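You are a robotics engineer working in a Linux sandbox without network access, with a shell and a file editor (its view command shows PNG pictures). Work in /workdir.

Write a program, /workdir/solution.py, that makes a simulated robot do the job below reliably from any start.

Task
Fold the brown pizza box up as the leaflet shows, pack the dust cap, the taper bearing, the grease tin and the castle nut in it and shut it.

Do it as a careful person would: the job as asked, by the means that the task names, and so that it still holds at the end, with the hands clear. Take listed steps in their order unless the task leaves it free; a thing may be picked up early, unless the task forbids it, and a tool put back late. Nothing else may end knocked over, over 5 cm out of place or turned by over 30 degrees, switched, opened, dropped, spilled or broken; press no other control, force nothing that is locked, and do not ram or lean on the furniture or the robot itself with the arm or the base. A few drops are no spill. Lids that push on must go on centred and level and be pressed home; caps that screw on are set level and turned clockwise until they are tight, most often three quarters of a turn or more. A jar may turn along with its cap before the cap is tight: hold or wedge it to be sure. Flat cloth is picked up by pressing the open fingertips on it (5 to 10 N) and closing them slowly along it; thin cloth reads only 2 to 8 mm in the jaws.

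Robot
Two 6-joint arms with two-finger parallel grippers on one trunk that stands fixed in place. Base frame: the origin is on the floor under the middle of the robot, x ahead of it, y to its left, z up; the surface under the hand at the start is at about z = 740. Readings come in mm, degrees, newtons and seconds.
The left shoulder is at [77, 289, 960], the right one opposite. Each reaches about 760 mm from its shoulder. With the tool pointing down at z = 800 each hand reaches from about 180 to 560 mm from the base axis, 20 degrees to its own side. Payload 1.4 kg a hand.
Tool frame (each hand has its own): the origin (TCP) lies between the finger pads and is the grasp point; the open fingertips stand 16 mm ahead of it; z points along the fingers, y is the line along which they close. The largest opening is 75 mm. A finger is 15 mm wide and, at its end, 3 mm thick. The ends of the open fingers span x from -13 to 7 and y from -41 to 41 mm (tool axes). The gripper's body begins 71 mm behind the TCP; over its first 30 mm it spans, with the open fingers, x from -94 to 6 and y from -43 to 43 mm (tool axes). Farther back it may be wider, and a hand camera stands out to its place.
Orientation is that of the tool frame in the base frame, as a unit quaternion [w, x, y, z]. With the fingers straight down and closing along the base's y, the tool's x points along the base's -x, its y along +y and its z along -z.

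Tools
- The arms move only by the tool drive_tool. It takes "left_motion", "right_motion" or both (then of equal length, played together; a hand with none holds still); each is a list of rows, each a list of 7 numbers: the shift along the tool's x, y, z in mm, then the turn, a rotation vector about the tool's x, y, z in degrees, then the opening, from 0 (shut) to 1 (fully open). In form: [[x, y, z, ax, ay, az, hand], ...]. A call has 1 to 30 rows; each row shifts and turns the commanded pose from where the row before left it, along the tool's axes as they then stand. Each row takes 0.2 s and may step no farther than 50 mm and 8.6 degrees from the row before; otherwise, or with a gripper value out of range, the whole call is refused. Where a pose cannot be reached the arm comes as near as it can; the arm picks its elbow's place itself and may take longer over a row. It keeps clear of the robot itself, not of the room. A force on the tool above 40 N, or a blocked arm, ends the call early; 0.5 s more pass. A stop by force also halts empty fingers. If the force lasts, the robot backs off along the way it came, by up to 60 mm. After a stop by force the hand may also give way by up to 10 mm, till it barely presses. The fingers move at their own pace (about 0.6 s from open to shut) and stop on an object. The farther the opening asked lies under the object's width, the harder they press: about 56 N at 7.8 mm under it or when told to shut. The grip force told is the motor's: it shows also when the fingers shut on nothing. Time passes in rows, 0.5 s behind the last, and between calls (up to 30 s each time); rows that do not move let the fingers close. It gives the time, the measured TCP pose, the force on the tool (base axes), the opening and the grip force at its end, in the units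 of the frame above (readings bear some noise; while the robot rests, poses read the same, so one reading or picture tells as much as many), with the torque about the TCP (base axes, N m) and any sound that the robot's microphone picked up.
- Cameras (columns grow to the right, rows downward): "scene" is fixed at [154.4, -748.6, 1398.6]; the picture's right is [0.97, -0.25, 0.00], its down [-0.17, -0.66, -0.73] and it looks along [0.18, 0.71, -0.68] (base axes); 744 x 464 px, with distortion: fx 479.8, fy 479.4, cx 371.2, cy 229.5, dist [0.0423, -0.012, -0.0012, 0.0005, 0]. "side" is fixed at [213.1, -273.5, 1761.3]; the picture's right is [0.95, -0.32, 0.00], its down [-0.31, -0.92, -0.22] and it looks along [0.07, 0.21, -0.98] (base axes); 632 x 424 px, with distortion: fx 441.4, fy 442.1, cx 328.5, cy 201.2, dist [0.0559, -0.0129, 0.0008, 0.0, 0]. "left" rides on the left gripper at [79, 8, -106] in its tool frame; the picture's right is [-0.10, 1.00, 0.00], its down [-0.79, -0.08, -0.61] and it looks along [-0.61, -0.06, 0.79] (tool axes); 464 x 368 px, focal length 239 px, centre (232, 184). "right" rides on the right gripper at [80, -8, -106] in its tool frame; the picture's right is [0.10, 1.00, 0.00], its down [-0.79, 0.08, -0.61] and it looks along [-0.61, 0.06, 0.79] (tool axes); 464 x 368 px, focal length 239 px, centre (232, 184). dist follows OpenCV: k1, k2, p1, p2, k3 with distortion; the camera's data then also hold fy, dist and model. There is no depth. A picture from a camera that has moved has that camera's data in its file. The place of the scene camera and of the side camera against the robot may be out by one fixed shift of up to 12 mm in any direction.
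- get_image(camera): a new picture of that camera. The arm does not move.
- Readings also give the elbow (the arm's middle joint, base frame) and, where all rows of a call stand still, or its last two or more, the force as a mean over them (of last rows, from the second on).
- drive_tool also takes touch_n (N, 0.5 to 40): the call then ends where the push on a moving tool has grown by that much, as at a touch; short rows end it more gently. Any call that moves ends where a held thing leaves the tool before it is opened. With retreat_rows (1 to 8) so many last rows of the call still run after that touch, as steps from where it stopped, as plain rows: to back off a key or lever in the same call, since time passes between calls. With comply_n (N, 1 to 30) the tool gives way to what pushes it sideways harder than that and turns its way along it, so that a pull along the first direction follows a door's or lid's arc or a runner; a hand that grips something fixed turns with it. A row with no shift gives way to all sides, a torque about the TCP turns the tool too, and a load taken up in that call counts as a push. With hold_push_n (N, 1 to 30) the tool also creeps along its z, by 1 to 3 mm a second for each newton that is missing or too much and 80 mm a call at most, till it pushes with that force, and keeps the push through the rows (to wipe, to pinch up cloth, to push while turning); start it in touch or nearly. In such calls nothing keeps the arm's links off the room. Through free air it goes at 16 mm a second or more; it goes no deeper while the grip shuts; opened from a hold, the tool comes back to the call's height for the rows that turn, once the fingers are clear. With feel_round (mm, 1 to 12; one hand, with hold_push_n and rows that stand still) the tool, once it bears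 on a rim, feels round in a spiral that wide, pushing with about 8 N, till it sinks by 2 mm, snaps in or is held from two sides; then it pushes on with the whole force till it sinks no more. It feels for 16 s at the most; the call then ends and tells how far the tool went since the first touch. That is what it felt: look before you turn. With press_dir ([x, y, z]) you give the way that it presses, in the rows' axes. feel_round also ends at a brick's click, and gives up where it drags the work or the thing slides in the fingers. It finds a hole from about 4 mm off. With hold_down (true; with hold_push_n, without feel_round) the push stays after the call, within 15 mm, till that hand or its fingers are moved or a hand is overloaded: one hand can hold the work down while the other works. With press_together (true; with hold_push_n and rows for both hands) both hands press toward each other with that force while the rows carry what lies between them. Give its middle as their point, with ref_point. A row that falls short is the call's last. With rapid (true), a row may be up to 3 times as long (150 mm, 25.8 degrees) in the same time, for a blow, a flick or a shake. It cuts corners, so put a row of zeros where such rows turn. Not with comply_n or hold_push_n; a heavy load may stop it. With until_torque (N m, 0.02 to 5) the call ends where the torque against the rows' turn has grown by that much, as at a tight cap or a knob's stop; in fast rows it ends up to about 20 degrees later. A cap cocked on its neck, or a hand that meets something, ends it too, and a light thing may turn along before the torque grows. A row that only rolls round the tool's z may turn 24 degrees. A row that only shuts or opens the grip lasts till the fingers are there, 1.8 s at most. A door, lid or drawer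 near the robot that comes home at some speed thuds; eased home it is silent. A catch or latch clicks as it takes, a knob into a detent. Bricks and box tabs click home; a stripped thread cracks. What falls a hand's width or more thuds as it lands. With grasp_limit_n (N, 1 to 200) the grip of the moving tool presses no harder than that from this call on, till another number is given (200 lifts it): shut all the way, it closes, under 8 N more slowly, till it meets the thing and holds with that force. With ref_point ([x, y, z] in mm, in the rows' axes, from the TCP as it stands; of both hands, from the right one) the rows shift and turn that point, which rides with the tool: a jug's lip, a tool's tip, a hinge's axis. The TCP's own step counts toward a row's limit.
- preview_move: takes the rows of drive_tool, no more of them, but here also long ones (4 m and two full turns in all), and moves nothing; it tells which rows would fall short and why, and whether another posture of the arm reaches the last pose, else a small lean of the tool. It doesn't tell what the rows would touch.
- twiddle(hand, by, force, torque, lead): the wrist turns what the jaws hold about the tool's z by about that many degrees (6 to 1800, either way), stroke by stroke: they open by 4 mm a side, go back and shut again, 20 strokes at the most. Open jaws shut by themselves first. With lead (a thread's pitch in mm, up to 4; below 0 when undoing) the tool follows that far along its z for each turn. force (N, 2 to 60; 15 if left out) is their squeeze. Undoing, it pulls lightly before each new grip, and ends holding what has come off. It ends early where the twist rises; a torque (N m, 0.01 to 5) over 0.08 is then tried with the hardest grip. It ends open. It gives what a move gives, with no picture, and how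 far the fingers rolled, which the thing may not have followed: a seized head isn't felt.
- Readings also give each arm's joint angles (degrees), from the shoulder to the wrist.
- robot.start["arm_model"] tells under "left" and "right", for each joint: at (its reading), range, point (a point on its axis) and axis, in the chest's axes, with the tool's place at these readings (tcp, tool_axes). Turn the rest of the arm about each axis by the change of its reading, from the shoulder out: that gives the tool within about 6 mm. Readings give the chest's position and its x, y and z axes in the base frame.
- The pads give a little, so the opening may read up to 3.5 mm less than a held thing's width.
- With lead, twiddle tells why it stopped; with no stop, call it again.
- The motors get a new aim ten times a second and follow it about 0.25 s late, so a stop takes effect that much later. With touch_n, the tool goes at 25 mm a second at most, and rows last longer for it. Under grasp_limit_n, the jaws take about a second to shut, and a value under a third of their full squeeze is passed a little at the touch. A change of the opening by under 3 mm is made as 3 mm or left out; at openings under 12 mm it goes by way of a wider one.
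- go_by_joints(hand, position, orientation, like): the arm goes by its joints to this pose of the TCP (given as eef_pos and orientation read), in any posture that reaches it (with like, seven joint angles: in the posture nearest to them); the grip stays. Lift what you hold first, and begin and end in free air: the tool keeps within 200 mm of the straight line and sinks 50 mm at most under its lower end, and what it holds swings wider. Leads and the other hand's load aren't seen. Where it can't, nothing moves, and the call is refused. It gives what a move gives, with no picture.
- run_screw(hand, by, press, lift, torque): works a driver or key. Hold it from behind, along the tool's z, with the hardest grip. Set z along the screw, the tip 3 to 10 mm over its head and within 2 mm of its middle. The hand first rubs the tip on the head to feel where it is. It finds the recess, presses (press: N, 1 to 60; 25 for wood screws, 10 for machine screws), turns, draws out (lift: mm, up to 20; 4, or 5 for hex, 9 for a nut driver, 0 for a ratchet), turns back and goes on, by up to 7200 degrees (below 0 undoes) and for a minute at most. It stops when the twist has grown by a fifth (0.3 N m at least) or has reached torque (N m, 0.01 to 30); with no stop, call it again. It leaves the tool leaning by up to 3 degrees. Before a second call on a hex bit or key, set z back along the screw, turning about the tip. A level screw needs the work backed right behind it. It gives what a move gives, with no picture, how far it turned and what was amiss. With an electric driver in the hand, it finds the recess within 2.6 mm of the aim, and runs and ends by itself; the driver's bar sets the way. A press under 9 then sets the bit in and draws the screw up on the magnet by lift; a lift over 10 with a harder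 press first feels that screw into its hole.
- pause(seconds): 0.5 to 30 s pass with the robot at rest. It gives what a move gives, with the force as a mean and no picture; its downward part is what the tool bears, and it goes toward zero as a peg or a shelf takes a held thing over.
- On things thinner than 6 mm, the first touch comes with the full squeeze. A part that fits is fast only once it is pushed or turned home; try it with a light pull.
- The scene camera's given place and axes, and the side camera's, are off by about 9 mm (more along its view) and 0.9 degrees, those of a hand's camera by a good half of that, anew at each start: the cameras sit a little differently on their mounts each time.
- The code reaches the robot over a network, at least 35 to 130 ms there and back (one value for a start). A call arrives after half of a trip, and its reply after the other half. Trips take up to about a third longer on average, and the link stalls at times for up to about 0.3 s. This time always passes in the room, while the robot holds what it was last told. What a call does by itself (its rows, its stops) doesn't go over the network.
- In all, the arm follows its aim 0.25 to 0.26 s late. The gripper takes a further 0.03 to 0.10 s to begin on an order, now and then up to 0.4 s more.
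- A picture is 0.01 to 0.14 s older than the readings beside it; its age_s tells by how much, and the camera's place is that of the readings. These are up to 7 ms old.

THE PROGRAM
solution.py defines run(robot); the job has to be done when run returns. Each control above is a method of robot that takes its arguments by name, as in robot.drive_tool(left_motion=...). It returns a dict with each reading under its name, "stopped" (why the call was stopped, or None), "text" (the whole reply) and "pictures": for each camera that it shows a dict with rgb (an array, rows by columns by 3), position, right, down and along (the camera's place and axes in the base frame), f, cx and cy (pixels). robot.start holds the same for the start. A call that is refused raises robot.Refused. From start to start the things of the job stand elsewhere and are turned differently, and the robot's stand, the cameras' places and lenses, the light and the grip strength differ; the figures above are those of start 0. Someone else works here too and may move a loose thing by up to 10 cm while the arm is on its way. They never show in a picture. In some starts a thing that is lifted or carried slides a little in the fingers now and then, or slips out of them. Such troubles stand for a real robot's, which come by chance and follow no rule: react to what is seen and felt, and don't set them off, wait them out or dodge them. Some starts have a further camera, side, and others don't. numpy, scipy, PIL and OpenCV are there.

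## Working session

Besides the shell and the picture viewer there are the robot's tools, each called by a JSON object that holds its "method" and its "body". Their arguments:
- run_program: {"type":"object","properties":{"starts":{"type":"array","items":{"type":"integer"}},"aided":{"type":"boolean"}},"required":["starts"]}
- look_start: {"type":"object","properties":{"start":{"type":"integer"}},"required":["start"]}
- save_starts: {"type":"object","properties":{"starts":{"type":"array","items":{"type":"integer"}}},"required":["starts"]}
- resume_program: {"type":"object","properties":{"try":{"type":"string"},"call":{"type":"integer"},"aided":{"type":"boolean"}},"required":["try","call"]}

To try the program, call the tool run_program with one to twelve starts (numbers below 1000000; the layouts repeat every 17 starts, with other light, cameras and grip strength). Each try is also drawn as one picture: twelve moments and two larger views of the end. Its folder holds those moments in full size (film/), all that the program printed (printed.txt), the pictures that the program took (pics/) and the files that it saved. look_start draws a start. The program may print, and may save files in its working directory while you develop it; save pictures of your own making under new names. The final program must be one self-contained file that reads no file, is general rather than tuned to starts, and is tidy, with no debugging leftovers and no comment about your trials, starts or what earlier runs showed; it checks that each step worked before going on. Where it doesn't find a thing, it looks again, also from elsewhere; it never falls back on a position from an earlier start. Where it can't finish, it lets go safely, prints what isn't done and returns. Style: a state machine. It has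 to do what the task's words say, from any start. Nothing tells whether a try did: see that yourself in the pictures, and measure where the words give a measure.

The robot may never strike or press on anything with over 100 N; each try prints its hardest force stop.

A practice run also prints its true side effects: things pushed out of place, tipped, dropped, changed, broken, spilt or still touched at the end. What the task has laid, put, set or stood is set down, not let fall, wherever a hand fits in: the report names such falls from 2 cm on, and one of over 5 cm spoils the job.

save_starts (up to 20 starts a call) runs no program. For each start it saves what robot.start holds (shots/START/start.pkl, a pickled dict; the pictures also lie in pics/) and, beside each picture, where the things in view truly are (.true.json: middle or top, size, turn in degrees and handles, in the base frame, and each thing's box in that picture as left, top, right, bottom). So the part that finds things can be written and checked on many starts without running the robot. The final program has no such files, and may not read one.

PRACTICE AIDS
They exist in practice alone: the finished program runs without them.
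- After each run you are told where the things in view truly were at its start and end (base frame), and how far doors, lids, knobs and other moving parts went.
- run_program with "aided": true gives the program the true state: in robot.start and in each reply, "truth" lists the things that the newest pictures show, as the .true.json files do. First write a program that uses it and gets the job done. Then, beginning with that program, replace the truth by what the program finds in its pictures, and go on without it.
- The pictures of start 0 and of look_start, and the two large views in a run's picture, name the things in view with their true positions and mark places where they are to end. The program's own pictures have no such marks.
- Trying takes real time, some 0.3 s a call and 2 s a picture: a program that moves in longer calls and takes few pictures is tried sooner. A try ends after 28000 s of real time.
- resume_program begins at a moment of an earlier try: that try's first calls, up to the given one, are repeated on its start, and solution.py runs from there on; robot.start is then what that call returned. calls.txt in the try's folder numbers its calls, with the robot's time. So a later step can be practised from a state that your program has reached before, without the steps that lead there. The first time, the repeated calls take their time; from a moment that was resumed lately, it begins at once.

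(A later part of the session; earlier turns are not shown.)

```bash
cd /workdir; ls w; cat solution.py; wc -l w/*.py
```

```text
__pycache__
cal1.pkl
cal1.py
cal2.pkl
cal2.py
cal3.pkl
cal3.py
cal4.py
cal5.py
cal7.pkl
core.py
dev.py
dry.py
ex.py
fg.py
job.py
k.pkl
kfit.py
kin.py
leaf.png
lib0.py
lib1.py
m_scene0.png
m_scene1.png
m_side0.png
m_side1.png
o.png
ortho.py
reach.py
tips.py
top.py
import sys; sys.path.insert(0,'/workdir/w')
from dev import *
@wrap_run
def run(j):
    L,R=j.L,j.R; j.park(L); j.goal=(350,-60)
    j.drag(R,(0,-10),(0,-1,0),j.goal,0); j.show('right'); j.state('drag')
    for name,s,push in (('near side',-1,(17,21)),('far side',1,(14,14))):
        j.watch=[name]; f=Flap(name,(84*s,-55),(s,0),51)
        for roll in (20,26):
            j.prise(R,f,(0,-1,0),j.ang(name),roll,push); j.show('right',tag=name); j.state(name)
        f=Flap(name,(84*s,0),(s,0),51); turn=j.held((.25 if s<0 else -.1,.4,-1),(0,-1,0))
        j.travel(R,Way(j.at(150*s,0,85),turn,0))
        j.pin(L,Way(j.at(-48*s,0,3),j.held((.15,-.8,-1),(0,1,0)),0))
        j.sweep(R,f,turn,max(j.ang(name),12),150); j.show('right',tag=name); j.unpin(); j.park(L); j.state(name)
   51 w/cal1.py
   35 w/cal2.py
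   10 w/cal3.py
   29 w/cal4.py
   14 w/cal5.py
  239 w/core.py
   51 w/dev.py
   36 w/dry.py
   46 w/ex.py
   18 w/fg.py
  151 w/job.py
   11 w/kfit.py
   37 w/kin.py
   36 w/lib0.py
   89 w/lib1.py
   23 w/ortho.py
   21 w/reach.py
   26 w/tips.py
   13 w/top.py
  936 total
```

```bash
cd /workdir; cat w/core.py
```

```text
import numpy as np
import cv2
from scipy.spatial.transform import Rotation

# ---------------------------------------------------------------- geometry

UP = np.array([0.0, 0.0, 1.0])


def sin(degrees):
    return np.sin(np.radians(degrees))


def cos(degrees):
    return np.cos(np.radians(degrees))


def tan(degrees):
    return np.tan(np.radians(degrees))


def vec(*values):
    return np.array(values, float)


def norm(v):
    return float(np.linalg.norm(v))


def unit(v):
    return np.asarray(v, float) / norm(v)


def rotation(rotvec):
    """Matrix of a rotation vector given in degrees."""
    return cv2.Rodrigues(np.radians(np.asarray(rotvec, float)))[0]


def rotvec(matrix):
    return np.degrees(Rotation.from_matrix(matrix).as_rotvec())


def axes(z, x):
    """Tool axes with the fingers along z and the camera side towards x."""
    z = unit(z)
    y = unit(np.cross(z, x))
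    return np.column_stack([np.cross(y, z), y, z])


def wrap(degrees):
    return (degrees + 180.0) % 360.0 - 180.0


class Trouble(Exception):
    """A step has not gone as planned."""


# -------------------------------------------------------------------- arms

JOINTS = [0, 1, 3, 4, 5, 6]
JOINT_STIFFNESS = vec(150, 230, 150, 32, 18, 10)  # N m per radian
TIP = vec(0, 0, 16)
OPEN = 75.0
NO_FORCE = np.zeros(3)


class Way:
    """A waypoint: the point between the fingertips, tool axes, opening in mm, and the force to exert."""

    def __init__(self, tip, turn, grip, force=NO_FORCE):
        self.tip, self.turn = np.array(tip, float), turn
        self.grip, self.force = float(grip), np.array(force, float)

    def but(self, shift=0.0, **changes):
        values = dict(tip=self.tip + shift, turn=self.turn, grip=self.grip, force=self.force)
        return Way(**{**values, **changes})

    def towards(self, other, share):
        turn = self.turn @ rotation(rotvec(self.turn.T @ other.turn) * share)
        mix = lambda a, b: a + (b - a) * share
        return Way(mix(self.tip, other.tip), turn, mix(self.grip, other.grip), mix(self.force, other.force))


class Arm:
    """One arm: its kinematics, the errors of its readings, and its springy joints."""

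    def __init__(self, start, name):
        model, chest = start["arm_model"][name], np.array(start["chest position"])
        self.name = name
        self.zero = np.array(model["at"])[JOINTS]
        self.limits = np.array(model["range"])[JOINTS]
        self.points = np.array(model["point"])[JOINTS] + chest
        self.hinges = np.array([unit(axis) for axis in np.array(model["axis"])[JOINTS]])
        self.tcp = np.array(model["tcp"]) + chest
        left, _, right = np.linalg.svd(np.array(model["tool_axes"]).T)
        self.tool = left @ right
        self.errors = np.zeros(12)  # joint offsets, shift and turn of the shoulder
        self.read(start)
        self.settle(min(self.width, OPEN))

    def forward(self, joints):
        """TCP, tool axes, and a point and the direction of each joint's axis."""
        turn, shift, points, hinges = np.eye(3), np.zeros(3), [], []
        for point, hinge, angle in zip(self.points, self.hinges, joints - self.zero):
            points.append(turn @ point + shift)
            hinges.append(turn @ hinge)
            step = rotation(hinge * angle)
            shift = turn @ (point - step @ point) + shift
            turn = turn @ step
        return turn @ self.tcp + shift, turn @ self.tool, np.array(points), np.array(hinges)

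    def inverse(self, tcp, turn, joints, margin=0.0, rounds=60):
        for _ in range(rounds):
            at, held, points, hinges = self.forward(joints)
            miss = np.r_[tcp - at, 200 * np.radians(rotvec(turn @ held.T))]
            if norm(miss) < 0.03:
                break
            jacobian = np.vstack([np.cross(hinges, at - points).T, 200 * hinges.T])
            step = np.degrees(jacobian.T @ np.linalg.solve(jacobian @ jacobian.T + 25 * np.eye(6), miss))
            joints = joints + step * min(1.0, 15 / np.abs(step).max())
            joints = np.clip(joints, self.limits[:, 0] + margin, self.limits[:, 1] - margin)
        return joints, norm(miss)

    def true_pose(self, joints, errors=None):
        """Where the fingertips truly are at these joint readings."""
        errors = self.errors if errors is None else errors
        tcp, turn = self.forward(joints + errors[:6])[:2]
        base, shoulder = rotation(errors[9:12]), self.points[0]
        return base @ (tcp + turn @ TIP - shoulder) + shoulder + errors[6:9], base @ turn

    def joints_for(self, way, near):
        """The joint readings at which the fingertips are truly at a waypoint, and by how much they miss."""
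        base, shoulder = rotation(self.errors[9:12]), self.points[0]
        turn = base.T @ way.turn
        tcp = base.T @ (way.tip - self.errors[6:9] - shoulder) + shoulder - turn @ TIP
        joints, miss = self.inverse(tcp, turn, near + self.errors[:6], margin=-10)
        return joints - self.errors[:6], miss

    def tip_jacobian(self, joints):
        tcp, turn, points, hinges = self.forward(joints)
        return np.cross(hinges, tcp + turn @ TIP - points).T / 1000

    def stiffness(self):
        """Stiffness at the fingertips, in N per mm."""
        jacobian = self.tip_jacobian(self.aim_joints)
        return np.linalg.inv(jacobian @ np.diag(1 / JOINT_STIFFNESS) @ jacobian.T) / 1000

    def read(self, reply):
        w, x, y, z = reply[self.name + "_orientation"]
        self.reading = np.array(reply[self.name + "_eef_pos"]), Rotation.from_quat([x, y, z, w]).as_matrix()
        self.joints = self.inverse(*self.reading, np.array(reply[self.name + "_joint angles"])[JOINTS], -10, 4)[0]
        self.width = reply[self.name + "_width"]
        self.squeeze = reply[self.name + "_finger_force"]
        self.load = np.array(reply[self.name + "_contact_force"])

    def settle(self, grip):
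        """Take the measured pose as the commanded one."""
        self.command, self.aim_joints = self.reading, self.joints
        self.aim = Way(*self.true_pose(self.joints), grip)

    @property
    def now(self):
        return Way(*self.true_pose(self.joints), self.width)

    def solve(self, way, near):
        """Joint readings at a waypoint, and the joint command that exerts its force there."""
        joints, miss = self.joints_for(way, near)
        loaded = joints + np.degrees(self.tip_jacobian(joints).T @ way.force / JOINT_STIFFNESS)
        if miss > 1 or (loaded < self.limits[:, 0] + 1).any() or (loaded > self.limits[:, 1] - 1).any():
            raise Trouble(f"the {self.name} hand cannot reach {way.tip.round()} {loaded.round()}")
        return joints, loaded


class Body:
    """Moves both arms along waypoints."""

    def __init__(self, robot):
        self.robot = robot
        self.arms = [Arm(robot.start, name) for name in ("left", "right")]
        self.reply = robot.start
        self.clicks = 0

    def take(self, reply):
        self.reply = reply
        for arm in self.arms:
            arm.read(reply)
        return reply

    def plan(self, paths, mm, degrees):
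        """Rows for each arm, with the aim that stands after each row."""
        state = {arm: (arm.aim, arm.aim_joints, arm.command) for arm in paths}
        rows = []
        for index in range(max(map(len, paths.values()))):
            legs = {arm: (state[arm][0], path[min(index, len(path) - 1)]) for arm, path in paths.items()}
            count = max(max(norm(b.tip - a.tip) / mm, norm(rotvec(a.turn.T @ b.turn)) / degrees,
                            norm(b.force - a.force) / 5) for a, b in legs.values())
            count = max(1, int(np.ceil(count - 0.01)))
            for step in range(1, count + 1):
                goals = {}
                for arm, (a, b) in legs.items():
                    way = a.towards(b, step / count)
                    joints, loaded = arm.solve(way, state[arm][1])
                    goals[arm] = way, joints, arm.forward(loaded)[:2]
                moves = {arm: (goals[arm][2][0] - state[arm][2][0], rotvec(state[arm][2][1].T @ goals[arm][2][1]))
                         for arm in paths}
                parts = 1 + int(max(max(norm(shift) / 48, norm(turn) / 8.4) for shift, turn in moves.values()))
                for part in range(parts):
                    row = {}
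                    for arm, (shift, turn) in moves.items():
                        held = state[arm][2][1] @ rotation(turn * part / parts)
                        grip = np.clip(goals[arm][0].grip / OPEN, 0, 1)
                        row[arm] = [float(x) for x in (*held.T @ shift / parts, *turn / parts, grip)]
                    rows.append(row)
                state = goals
        return rows, state

    def move(self, paths, mm=30, degrees=7, **options):
        """Play the paths (arm: waypoints) together. A stop raises Trouble."""
        rows, state = self.plan(paths, mm, degrees)
        for first in range(0, len(rows), 30):
            motions = {arm.name + "_motion": [row[arm] for row in rows[first:first + 30]] for arm in paths}
            reply = self.take(self.robot.drive_tool(**motions, **options))
            self.clicks += "click" in reply["text"]
            if reply["stopped"] or "out of reach" in reply["text"]:
                for arm in paths:
                    arm.settle(min(arm.width, OPEN))
                raise Trouble(reply["stopped"] or [l for l in reply["text"].split("\n") if "reach" in l][0])
        for arm in paths:
            arm.aim, arm.aim_joints, arm.command = state[arm]

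    def corrected(self, arm, gain=0.7, level=False, most=20.0):
        """The force that would bring the fingertips to their aim; if level, without changing the push down."""
        miss, stiffness = arm.aim.tip - arm.now.tip, arm.stiffness()
        if level:
            change = np.r_[np.linalg.solve(np.linalg.inv(stiffness)[:2, :2], miss[:2]), 0]
        else:
            change = stiffness @ miss
        force = arm.aim.force + gain * change * min(1.0, 6 / max(norm(change), 1e-6))
        return force * min(1.0, most / max(norm(force), 1e-6))
```

```bash
cd /workdir; cat w/job.py; cat w/dev.py; cat w/dry.py
```

```text
from core import *

# --------------------------------------------------------------------- job

TABLE = 740.0
CARD = 3.0
SET_SHARE, SET_FROM = 0.64, 15.0  # a crease keeps this share of what it was bent beyond this angle


class Flap:
    """A panel that lies flat at first: a point on its crease, the way it points, and its length."""

    def __init__(self, name, point, outward, length):
        self.name, self.point, self.outward, self.length = name, vec(*point, 0), vec(*outward, 0), length


class Job:
    # ---- frames
    def at(self, u, v, w=0.0):
        return self.box.point(vec(u, v, w))

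    def held(self, z, x):
        return axes(self.box.direction(z), self.box.direction(x))

    def go(self, arm, *ways, **options):
        self.body.move({arm: list(ways)}, **options)

    def travel(self, arm, way, clear=85.0):
        """Go up, across and down to a waypoint."""
        height = max(TABLE + clear, way.tip[2])
        start = arm.aim.but(force=NO_FORCE)
        lifted = start.but(UP * max(0.0, height - start.tip[2]))
        self.go(arm, lifted, way.but(UP * (height - way.tip[2])), way)

    def park(self, arm):
        side = 1 if arm.name == "left" else -1
        self.travel(arm, Way(vec(270, side * 290, TABLE + 170), axes(-UP, vec(-1, side, 0)), OPEN))

    # ---- holding the blank down
    def pin(self, arm, way, push=18.0):
        self.travel(arm, way.but(UP * 12))
        self.go(arm, way, way.but(force=-5 * UP), way.but(force=-5 * UP), mm=5)
        landed = way.but(tip=arm.now.tip, force=-push * UP)
        self.go(arm, landed, landed)
        self.pinned = arm, arm.now.tip

    def unpin(self):
        arm, _ = self.pinned
        free = arm.aim.but(tip=arm.now.tip, force=NO_FORCE)
        self.go(arm, free, free.but(UP * 15), mm=8)
        self.pinned = None

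    def drift(self):
        arm, tip = self.pinned
        return (arm.now.tip - tip) * vec(1, 1, 0)

    def push_along(self, arm, ways, mm=8, tolerance=3.0, tries=3, most=16.0):
        """Follow waypoints against the springs of the card, while the other hand pins the blank."""
        holder, _ = self.pinned
        for way in ways:
            for _ in range(tries):
                force = self.body.corrected(arm, most=most)
                brace = holder.aim.force * UP - 0.4 * force * vec(1, 1, 0)
                self.body.move({arm: [way.but(self.drift(), force=force)], holder: [holder.aim.but(force=brace)]}, mm=mm)
                if norm(arm.aim.tip - arm.now.tip) < tolerance:
                    break
            self.trace(arm)

    def ease_back(self, arm, ways):
        """Go back along waypoints while the force dies away."""
        holder, force = self.pinned[0], arm.aim.force
        shares = np.linspace(1, 0, len(ways) + 1)[1:] ** 2
        self.body.move({arm: [way.but(self.drift(), force=force * share) for way, share in zip(ways, shares)],
                        holder: [holder.aim.but(force=holder.aim.force * vec(share, share, 1)) for share in shares]}, mm=12)

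    def drag(self, arm, spot, side, goal, yaw):
        """Slide the blank under two fingertips until its base is at goal, turned by yaw."""
        way = Way(self.at(*spot, CARD), self.held(-UP, side), OPEN)
        self.pin(arm, way, push=10)
        turn = rotation(UP * wrap(yaw - self.box.yaw))
        tip = vec(*goal, TABLE) + turn @ (arm.now.tip - self.at(0, 0))
        end = Way(tip, turn @ way.turn, OPEN, arm.aim.force)
        self.go(arm, end, mm=12, degrees=3)
        for _ in range(6):
            if norm((end.tip - arm.now.tip)[:2]) < 4:
                break
            self.go(arm, end.but(force=self.body.corrected(arm, gain=0.9, level=True)))
        self.unpin()

    # ---- folding
    def prise(self, arm, flap, side, angle, roll, push=(17, 21), squeeze=15):
        """Straddle the crease, pinch the flap's edge against the fingertip on the blank, and roll it up."""
        outward, crease = self.box.direction(flap.outward), self.box.point(flap.point)
        side = self.box.direction(side)

        def way(inset, height, tilt, span, push=0.0, grip=None):
            turn = axes(outward * tan(tilt) - UP, side)
            across = outward * cos(tilt) + UP * sin(tilt)
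            tip = crease - inset * outward + height * UP + across * span / 2
            return Way(tip, turn, span if grip is None else grip, -push * UP)

        def edge(angle, tilt, inset):
            """The flap's edge as seen from the inner fingertip: along the jaws, and up the fingers."""
            far = inset + flap.length * cos(angle) + CARD / 2 * sin(angle)
            high = flap.length * sin(angle) - CARD / 2 * (1 + cos(angle))
            return far * cos(tilt) + high * sin(tilt), high * cos(tilt) - far * sin(tilt)

        def inset_now():
            now = arm.now
            across = now.turn[:, 1] * np.sign(now.turn[:, 1] @ outward)
            return (crease - now.tip + across * now.grip / 2) @ outward

        flat = angle < 4
        inset, tilt = (min(20.0, OPEN - 3 - flap.length), -2.5) if flat else (13.0, -1.0)
        span = edge(angle, tilt, inset)[0]
        wide = min(OPEN, span + (3 if flat else 8))
        self.travel(arm, way(inset, flap.length * sin(angle) + 14, tilt, wide))
        self.go(arm, way(inset, 8, tilt, wide), way(inset, CARD, tilt, wide), *[way(inset, CARD, tilt, wide, 6)] * 2,
                *[way(inset, CARD, tilt, wide, push[0])] * 2, mm=10)
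        self.go(arm, *[way(inset, CARD, tilt, span, push[0], 0)] * 4, grasp_limit_n=squeeze)
        self.trace(arm, "closed", inset_now())
        inset = inset_now()
        depth, path = edge(angle, tilt, inset)[1], []
        for tilt in np.arange(tilt + 3, roll + 1, 3):
            while edge(angle, tilt, inset)[1] < depth:
                angle += 0.25
            path.append(way(inset, CARD, tilt, edge(angle, tilt, inset)[0], push[1], 0))
        self.go(arm, *path)
        self.trace(arm, "rolled", inset_now())
        inset, wide = inset_now() + 2, min(OPEN, arm.width + 14)
        arm.aim = arm.aim.but(grip=wide)
        self.go(arm, *[way(inset, 4, tilt, wide)] * 3, way(inset, flap.length * sin(angle) + 20, tilt / 2, wide), mm=20)

    def sweep(self, arm, flap, turn, angle, peak):
        """Carry the raised flap over with the shut fingertips until it is bent to peak."""
        outward, crease = self.box.direction(flap.outward), self.box.point(flap.point) + UP * CARD / 2
        lean = np.degrees(np.arctan2(-turn[:, 2] @ outward, -turn[2, 2])) - 8
        depth = np.clip(flap.length * sin(angle) - 2, 6, 12)

        def way(angle, back=0.0):
            along = lambda a: outward * cos(a) + UP * sin(a)
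            face = max(angle, 90 - lean)
            tip = crease + flap.length * along(angle) - depth * along(face) + (4 + back) * along(face - 90)
            return Way(tip, turn, 0)

        self.travel(arm, way(angle, 14))
        steps = np.linspace(angle, peak, int((peak - angle) / 12) + 2)
        self.push_along(arm, [way(angle, -2)] + [way(a) for a in steps[1:]])
        self.push_along(arm, [way(peak)], tolerance=1.5)
        rest = SET_SHARE * (peak - SET_FROM)
        self.ease_back(arm, [way(a) for a in np.linspace(peak, rest - 15, 8)[1:]] + [way(rest - 15, 8)])
import pickle, os, traceback
from job import *
np.set_printoptions(precision=1,suppress=True,linewidth=200)
NAMES={'near side':'left side','far side':'right side','near wing':'left lid wing','far wing':'right lid wing','flap':'lid flap','near front ear':'left front ear','far front ear':'right front ear','near back ear':'left back ear','far back ear':'right back ear'}
class TBox:
    flip=1
    def direction(s,d): return rotation(UP*s.yaw)@(np.array(d,float)*[1,s.flip,1])
    def point(s,p): return s.centre+s.direction(p)
class Spy:
    def __init__(s,r): s.r=r; s.start=r.start; s.K={}; s.n=0; s.upd(r.start); s.Refused=r.Refused; s.log={}
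    def upd(s,r): s.K.update({t['name'].replace('brown pizza box','').strip():t for t in r.get('truth',[])})
    def __getattr__(s,k):
        def f(**kw):
            r=getattr(s.r,k)(**kw); s.n+=1; s.upd(r)
            for l in r['text'].split('\n'):
                if any(w in l for w in('sound','click','heard','leant','thud')): print('  >',l[:150])
            return r
        return f
class Dev(Job):
    watch=()
    def __init__(s,robot,resume=None):
        s.robot=Spy(robot); s.body=Body(s.robot); s.L,s.R=s.body.arms; s.ims=[]; s.pinned=None
        st,cal=pickle.load(open('/workdir/w/cal7.pkl','rb'))
        for a in s.body.arms:
            b=Arm(st,a.name); a.__dict__.update({k:getattr(b,k) for k in('zero','points','hinges','tcp','tool')}); a.errors=np.array(cal[a.name][:12]); a.read(robot.start); a.settle(min(a.width,75))
        s.box=TBox(); s.frame()
    def frame(s): t=s.robot.K['']; s.box.centre=vec(*t['centre'][:2],TABLE); s.box.yaw=t['yaw']
    def ang(s,n): return s.robot.K.get(NAMES.get(n,n),{}).get('now',0)
    def trace(s,arm,tag='',x=None):
        a='/'.join(f'{s.ang(n):.0f}' for n in s.watch)
        if tag: print(f'{tag}({a} a{x:.0f} w{arm.width:.0f} f{arm.squeeze:.0f} F{arm.load})',end=' ')
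        else: print(f'{a}[e{norm(arm.aim.tip-arm.now.tip):.0f} f{norm(arm.aim.force):.0f}]',end=' ')
    def show(s,*cams,tag=''):
        for c in cams:
            r=s.robot.get_image(camera=c)
            if 'pictures' not in r: continue
            im=cv2.resize(r['pictures'][c]['rgb'][...,::-1],(464,368)); cv2.putText(im,f'{tag} {c}',(5,18),0,0.6,(0,255,255),2); s.ims.append(im)
    def state(s,tag=''):
        s.frame(); b=s.robot.K['']; print('\n#',s.robot.n,tag,b['centre'],b['yaw'],b['tilt'],{''.join(w[0] for w in k.split())+k[-1]:round(t['now']) for k,t in s.robot.K.items() if abs(t.get('now',0))>1.5})
    def sheet(s,cols=4):
        if not s.ims: return
        ims=s.ims[-12:]; ims+=[ims[0]*0]*(-len(ims)%cols)
        cv2.imwrite('/workdir/w/o.png',np.vstack([np.hstack(ims[i:i+cols]) for i in range(0,len(ims),cols)]))
def wrap_run(fn):
    def run(robot):
        j=Dev(robot)
        try: fn(j)
        except Exception as e: print('\nERR',repr(e)[:300],[(f.name,f.lineno) for f in traceback.extract_tb(e.__traceback__)][1:])
        j.show('left','right','side','scene',tag='end'); j.state('end'); j.sheet()
        pickle.dump({k:v for k,v in j.body.reply.items() if k!='pictures'}|{'truth':list(j.robot.K.values())},open('last.pkl','wb'))
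    return run
"""dry run of solution.py: python3 w/dry.py [runs/NNN/last.pkl]"""
import sys,pickle,runpy,os; sys.path.insert(0,'/workdir/w')
from core import *
class Fake:
    Refused=RuntimeError
    def __init__(s):
        st,_=pickle.load(open('/workdir/w/cal7.pkl','rb')); s.start=dict(st); s.start['truth']=[dict(name='brown pizza box',centre=[433,-53,741],yaw=0,tilt=0)]
        if len(sys.argv)>1 and sys.argv[1].endswith('pkl'): s.start.update(pickle.load(open(sys.argv[1],'rb')))
        s.t=s.start['truth']; s.worst=[9e9,None]
    def reply(s):
        r=dict(s.start); r.update(text='',stopped=None,truth=s.t); r.pop('pictures',None); return r
    def drive_tool(s,**k): return s.reply()
    def get_image(s,**k): return s.reply()
    pause=get_image
import core,dev
om=Body.move; osolve=Arm.solve; stats={}
def move(s,paths,*a,**k):
    rows,state=s.plan(paths,*( a or (k.get('mm',30),k.get('degrees',7))))
    for arm in paths: arm.aim,arm.aim_joints,arm.command=state[arm]; arm.joints=arm.aim_joints; arm.width=max(0,min(75,arm.aim.grip)) if arm.aim.grip>0 or 'grasp_limit_n' not in k else arm.width
    s.robot.n+=1
def solve(s,way,near):
    j,l=osolve(s,way,near); m=np.minimum(l-s.limits[:,0],s.limits[:,1]-l); i=m.argmin(); d=stats.setdefault(s.name,{})
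    if m[i]<d.get('margin',[99])[0]: d['margin']=[round(m[i]),i+1,way.tip.round().tolist()]
    if j[2]<d.get('elbow',999): d['elbow']=round(j[2])
    tcp,R,P,A=s.forward(j)
    for q in (P[4],P[5],tcp+R@vec(79,0,-106),tcp+R@vec(-94,0,-85)):
        c=norm([max(0,q[0]-130),max(0,q[2]-920)])
        if c<d.get('plat',999): d['plat']=round(c)
    return j,l
Body.move=move; Arm.solve=solve
ost=dev.Dev.state
def state(s,tag=''):
    if tag=='drag': s.robot.K['']['centre']=[*s.goal,741]; s.robot.K['']['yaw']=0
    s.frame(); print(tag,stats); stats.clear()
dev.Dev.state=state; dev.Dev.trace=lambda *a:None
os.chdir('/tmp'); runpy.run_path('/workdir/solution.py')['run'](Fake())
```

```bash
cd /workdir; sed -i 's/(.25 if s<0 else -.1,.4,-1)/(.25 if s<0 else -.05,.5,-1)/; s/j.goal=(350,-60)/j.goal=(345,-60)/; s/j.at(150\*s,0,85)/j.at(140*s,0,85)/' solution.py; python3 w/dry.py
```

```text
drag {'left': {'margin': [4, np.int64(4), [261.0, 63.0, 993.0]], 'elbow': 81, 'plat': 143}, 'right': {'margin': [12, np.int64(4), [433.0, -63.0, 825.0]], 'elbow': 55, 'plat': 191}}
near side {'right': {'margin': [27, np.int64(4), [345.0, -70.0, 825.0]], 'elbow': 88, 'plat': 121}}
near side {'right': {'margin': [27, np.int64(4), [247.0, -115.0, 747.0]], 'elbow': 100, 'plat': 121}}
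near side {'right': {'margin': [21, np.int64(3), [194.0, -60.0, 742.0]], 'elbow': 108, 'plat': 49}, 'left': {'margin': [22, np.int64(4), [270.0, 290.0, 910.0]], 'elbow': 90, 'plat': 140}}
far side {'right': {'margin': [12, np.int64(4), [446.0, -115.0, 825.0]], 'elbow': 59, 'plat': 91}}
far side {'right': {'margin': [12, np.int64(4), [446.0, -115.0, 825.0]], 'elbow': 59, 'plat': 266}}
far side {'right': {'margin': [16, np.int64(4), [498.0, -60.0, 825.0]], 'elbow': 46, 'plat': 273}, 'left': {'margin': [22, np.int64(4), [270.0, 290.0, 910.0]], 'elbow': 110, 'plat': 116}}
end {}
```

{"method": "run_program", "body": {"starts": [7], "aided": true}}

```text
start 7: the program ran to its end; ended at 51 s after 31 calls; force stops 1, the hardest at 103 N; side effects: kit box is still touched; picture: runs/028_start7/film.png
truly, at the start (base frame, mm): brown pizza box middle [433.0, -53.0, 741.0], turned 0.0 degrees; dust cap middle [291.0, -372.0, 749.0], turned -15.0 degrees; brown pizza box inside top [433.0, -51.0, 743.0], turned 0.0 degrees; taper bearing middle [398.0, -391.0, 749.0], turned -2.0 degrees; grease tin middle [548.0, 400.0, 749.0], turned -127.0 degrees; castle nut middle [306.0, 323.0, 749.0], turned 110.0 degrees; brown pizza box left front ear middle [323.0, -167.0, 741.0], turned to -0.0 degrees (shut 90.0, open 0.0); brown pizza box wall top middle [433.0, -196.0, 741.0], turned to -0.0 degrees (shut 90.0, open 0.0); brown pizza box front wall middle [433.0, -168.0, 741.0], turned to -0.0 degrees (shut 90.0, open 0.0); brown pizza box inner wall middle [432.0, -225.0, 741.0], turned to -0.0 degrees (shut 90.0, open 0.0); brown pizza box left side middle [323.0, -52.0, 741.0], turned to 0.0 degrees (shut 90.0, open 0.0); brown pizza box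 left back ear middle [324.0, 62.0, 741.0], turned to 0.0 degrees (shut 90.0, open 0.0); brown pizza box right front ear middle [542.0, -168.0, 741.0], turned to -0.0 degrees (shut 90.0, open 0.0); brown pizza box left lid wing middle [335.0, 175.0, 741.0], turned to 0.0 degrees (shut 90.0, open 0.0); brown pizza box back wall middle [434.0, 62.0, 741.0], turned to -0.0 degrees (shut 90.0, open 0.0); brown pizza box right side middle [543.0, -53.0, 741.0], turned to 0.0 degrees (shut 90.0, open 0.0)
truly, at the end (base frame, mm): brown pizza box middle [359.0, -59.0, 741.0], turned -4.0 degrees; dust cap middle [291.0, -372.0, 749.0], turned -15.0 degrees; brown pizza box inside top [359.0, -57.0, 743.0], turned -4.0 degrees; taper bearing middle [398.0, -391.0, 749.0], turned -2.0 degrees; grease tin middle [548.0, 400.0, 749.0], turned -127.0 degrees; castle nut middle [306.0, 323.0, 749.0], turned 110.0 degrees; brown pizza box right side middle [468.0, -67.0, 742.0], turned to 0.0 degrees (shut 90.0, open 0.0); brown pizza box left side middle [250.0, -50.0, 747.0], turned to 12.6 degrees (shut 90.0, open 0.0); brown pizza box back wall middle [368.0, 56.0, 742.0], turned to 0.0 degrees (shut 90.0, open 0.0); brown pizza box right back ear middle [477.0, 47.0, 742.0], turned to 0.1 degrees (shut 90.0, open 0.0); brown pizza box left front ear middle [242.0, -165.0, 747.0], turned to 0.1 degrees (shut 90.0, open 0.0); brown pizza box front wall middle [350.0, -173.0, 742.0], turned to 0.0 degrees (shut 90.0, open 0.0); brown pizza box left back ear middle [259.0, 64.0, 747.0], turned to 0.1 degrees (shut 90.0, open 0.0); brown pizza box right front ear middle [459.0, -182.0, 742.0], turned to 0.0 degrees (shut 90.0, open 0.0); brown pizza box wall top middle [348.0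, -202.0, 742.0], turned to -0.0 degrees (shut 90.0, open 0.0); brown pizza box inner wall middle [346.0, -230.0, 742.0], turned to -0.0 degrees (shut 90.0, open 0.0)
truly, parts that move: brown pizza box left front ear turns from 90 (shut) to 0 (open) degrees: -0 at the start, -0 to 0.1 on the way, 0.1 at the end; brown pizza box wall top turns from 90 (shut) to 0 (open) degrees: -0 at the start, -0 to -0 on the way, -0 at the end; brown pizza box front wall turns from 90 (shut) to 0 (open) degrees: -0 at the start, -0 to -0 on the way, 0 at the end; brown pizza box inner wall turns from 90 (shut) to 0 (open) degrees: -0 at the start, -0 to -0 on the way, -0 at the end; brown pizza box left side turns from 90 (shut) to 0 (open) degrees: 0 at the start, 0 to 27.4 on the way, 12.6 at the end; brown pizza box left back ear turns from 90 (shut) to 0 (open) degrees: 0 at the start, 0 to 0.1 on the way, 0.1 at the end; brown pizza box right front ear turns from 90 (shut) to 0 (open) degrees: -0 at the start, -0 to -0 on the way, 0 at the end; brown pizza box left lid wing turns from 90 (shut) to 0 (open) degrees: 0 at the start, 0 to 0 on the way, 0 at the end

# 10 drag [356.0, -56.0, 742.0] -5.0 0 {}
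closed(0 a13 w66 f15 F[-5.8  2.6 21.5]) rolled(27 a13 w64 f12 F[-1.6  3.8 23.9]) 
# 16 near side [354.0, -57.0, 742.0] -5.0 0 {'lse': 8}
closed(8 a11 w62 f17 F[-4.1  1.4 20.3]) rolled(13 a4 w45 f0 F[ 3.4  3.3 18.5]) 
# 22 near side [358.0, -57.0, 742.0] -4.0 0 {'lse': 13}

ERR Trouble("stopped in row 5 (right hand): the force on the tool passed its limit at 103 N (the readings are from after the stop) (hand on the robot's body); the commanded pose is now the measured one") [('run', 14), ('sweep', 146), ('travel', 33), ('go', 26), ('move', 227)]

# 31 end [359.0, -59.0, 741.0] -4.0 0 {'lse': 13}
```

```bash
cd /workdir; tail -5 runs/028_start7/calls.txt | cut -c1-300; ls runs/028_start7 runs/028_start7/film; python3 -c "
import pickle,numpy as np
r=pickle.load(open('runs/028_start7/last.pkl','rb')); print(r['text'][:900])"
```

```text
27 50.4 s drive_tool
28 50.5 s get_image
29 50.6 s get_image
30 50.7 s get_image
31 50.9 s get_image
runs/028_start7:
calls.txt
film
film.png
last.pkl
pics
printed.txt
solution.py

runs/028_start7/film:
00_0s.png
01_7s.png
02_13s.png
03_13s.png
04_19s.png
05_25s.png
06_33s.png
07_39s.png
08_46s.png
09_46s.png
10_51s.png
11_51s.png
time: 50.4
left_eef_pos: [405.4, -45.8, 755.4]
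left_orientation: [0.263, 0.685, 0.639, -0.231]
left_contact_force: [-1.8, 2.3, 5.7]
left_moment: [-0.06, -0.05, 0.02]
left_width: 0.0
left_finger_force: 44.7
left_joint angles: [38.6, 46.0, 0.0, 99.8, 4.9, 60.0, -47.4]
left_elbow: [224.0, 169.0, 1142.9]
right_eef_pos: [222.0, -72.3, 793.7]
right_orientation: [0.2, -0.683, 0.7, 0.058]
right_contact_force: [-0.6, -4.4, 4.0]
right_moment: [-0.04, 0.2, 0.09]
right_width: 0.1
right_finger_force: 0.1
right_joint angles: [58.6, 7.2, 0.0, 146.5, 2.2, 89.2, -29.8]
right_elbow: [88.1, -255.0, 1221.9]
right hand out of reach, approached as far as the arm can: row 5 (row 5: the arm would meet the robot's body; short by 29.0 mm and 0.0 degrees)
right joints allow a turn about the tool's z of: [20.0, 0.0]
chest position: [-0.1, -0.1, 960.1]
chest axes: [[1.0, 0.0, 0.0001], [0.0, 1.0, 0.0], [-0.0001, 0.0,
```

View /workdir/w/o.png

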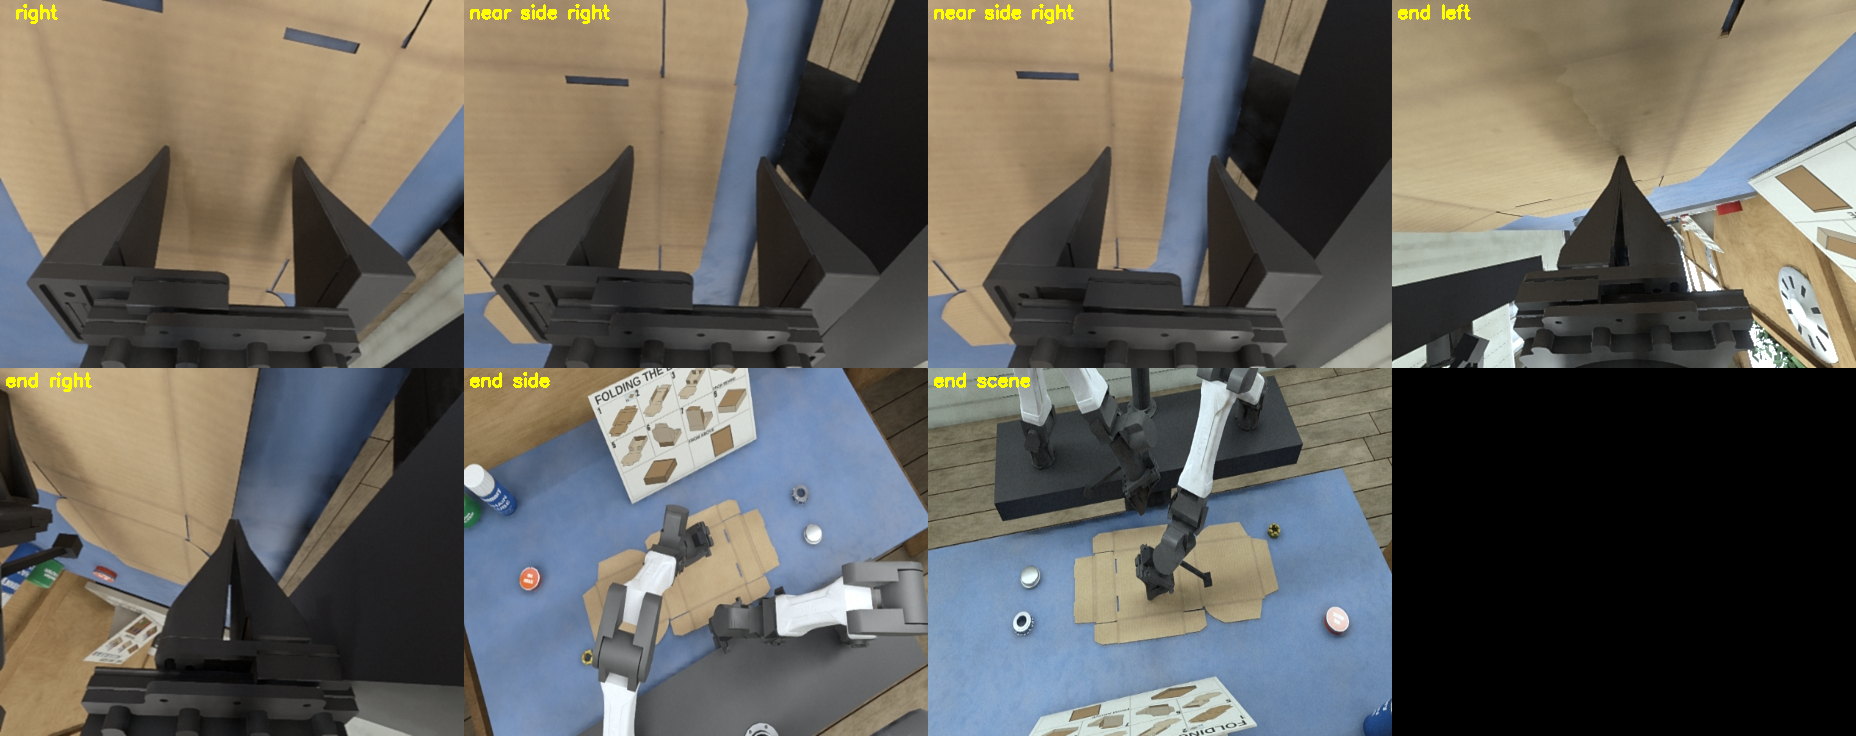

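```bash
cd /workdir; ls runs/028_start7/pics; cat w/ortho.py; python3 -c "
import cv2,numpy as np,glob
a=[cv2.imread(f) for f in sorted(glob.glob('runs/028_start7/pics/*s[ci]*.png'))[-2:]]
print([x.shape for x in a])
a=[cv2.resize(x,None,fx=1.5,fy=1.5) for x in a]; h=max(x.shape[0] for x in a)
cv2.imwrite('w/o.png',np.hstack([np.pad(x,((0,h-x.shape[0]),(0,0),(0,0))) for x in a]))"
```

```text
000_left.json
000_left.png
000_right.json
000_right.png
000_scene.json
000_scene.png
000_side.json
000_side.png
012_right.json
012_right.png
020_right.json
020_right.png
028_right.json
028_right.png
035_left.json
035_left.png
036_right.json
036_right.png
037_side.json
037_side.png
038_scene.json
038_scene.png
import json,glob,pickle,numpy as np,cv2
def proj(p,P):
    d=P-np.array(p['position']); x=d@np.array(p['right']); y=d@np.array(p['down']); z=d@np.array(p['along'])
    x=x/z;y=y/z
    if 'dist' in p:
        k1,k2,p1,p2,k3=p['dist']; r2=x*x+y*y; g=1+k1*r2+k2*r2*r2+k3*r2**3
        x,y=x*g+2*p1*x*y+p2*(r2+2*x*x),y*g+p1*(r2+2*y*y)+2*p2*x*y
    return np.stack([p['f']*x+p['cx'],p.get('fy',p['f'])*y+p['cy']],-1)
def truth(s):
    T={}
    for f in glob.glob(f'shots/{s}/pics/*.true.json'):
        for t in json.load(open(f))['things']: T[t['name']]=t
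    return T
if __name__=='__main__':
  ims=[]
  for s,cam in [(7,'scene'),(14,'scene')]:
    d=pickle.load(open(f'shots/{s}/start.pkl','rb')); b=truth(s)['brown pizza box']
    a=np.radians(b['yaw']); R=np.array([[np.cos(a),-np.sin(a),0],[np.sin(a),np.cos(a),0],[0,0,1]]); c=np.array(b['centre'])
    v,u=np.meshgrid(np.arange(-230,380,1/3),np.arange(-160,160,1/3))
    P=np.stack([u,v,u*0+2],-1)@R.T+c
    m=proj(d['pictures'][cam],P).astype(np.float32)
    ims.append(cv2.remap(d['pictures'][cam]['rgb'],m,None,cv2.INTER_CUBIC)[...,::-1])
  cv2.imwrite('w/o.png',np.vstack(ims))
[(424, 632, 3), (464, 744, 3)]
```

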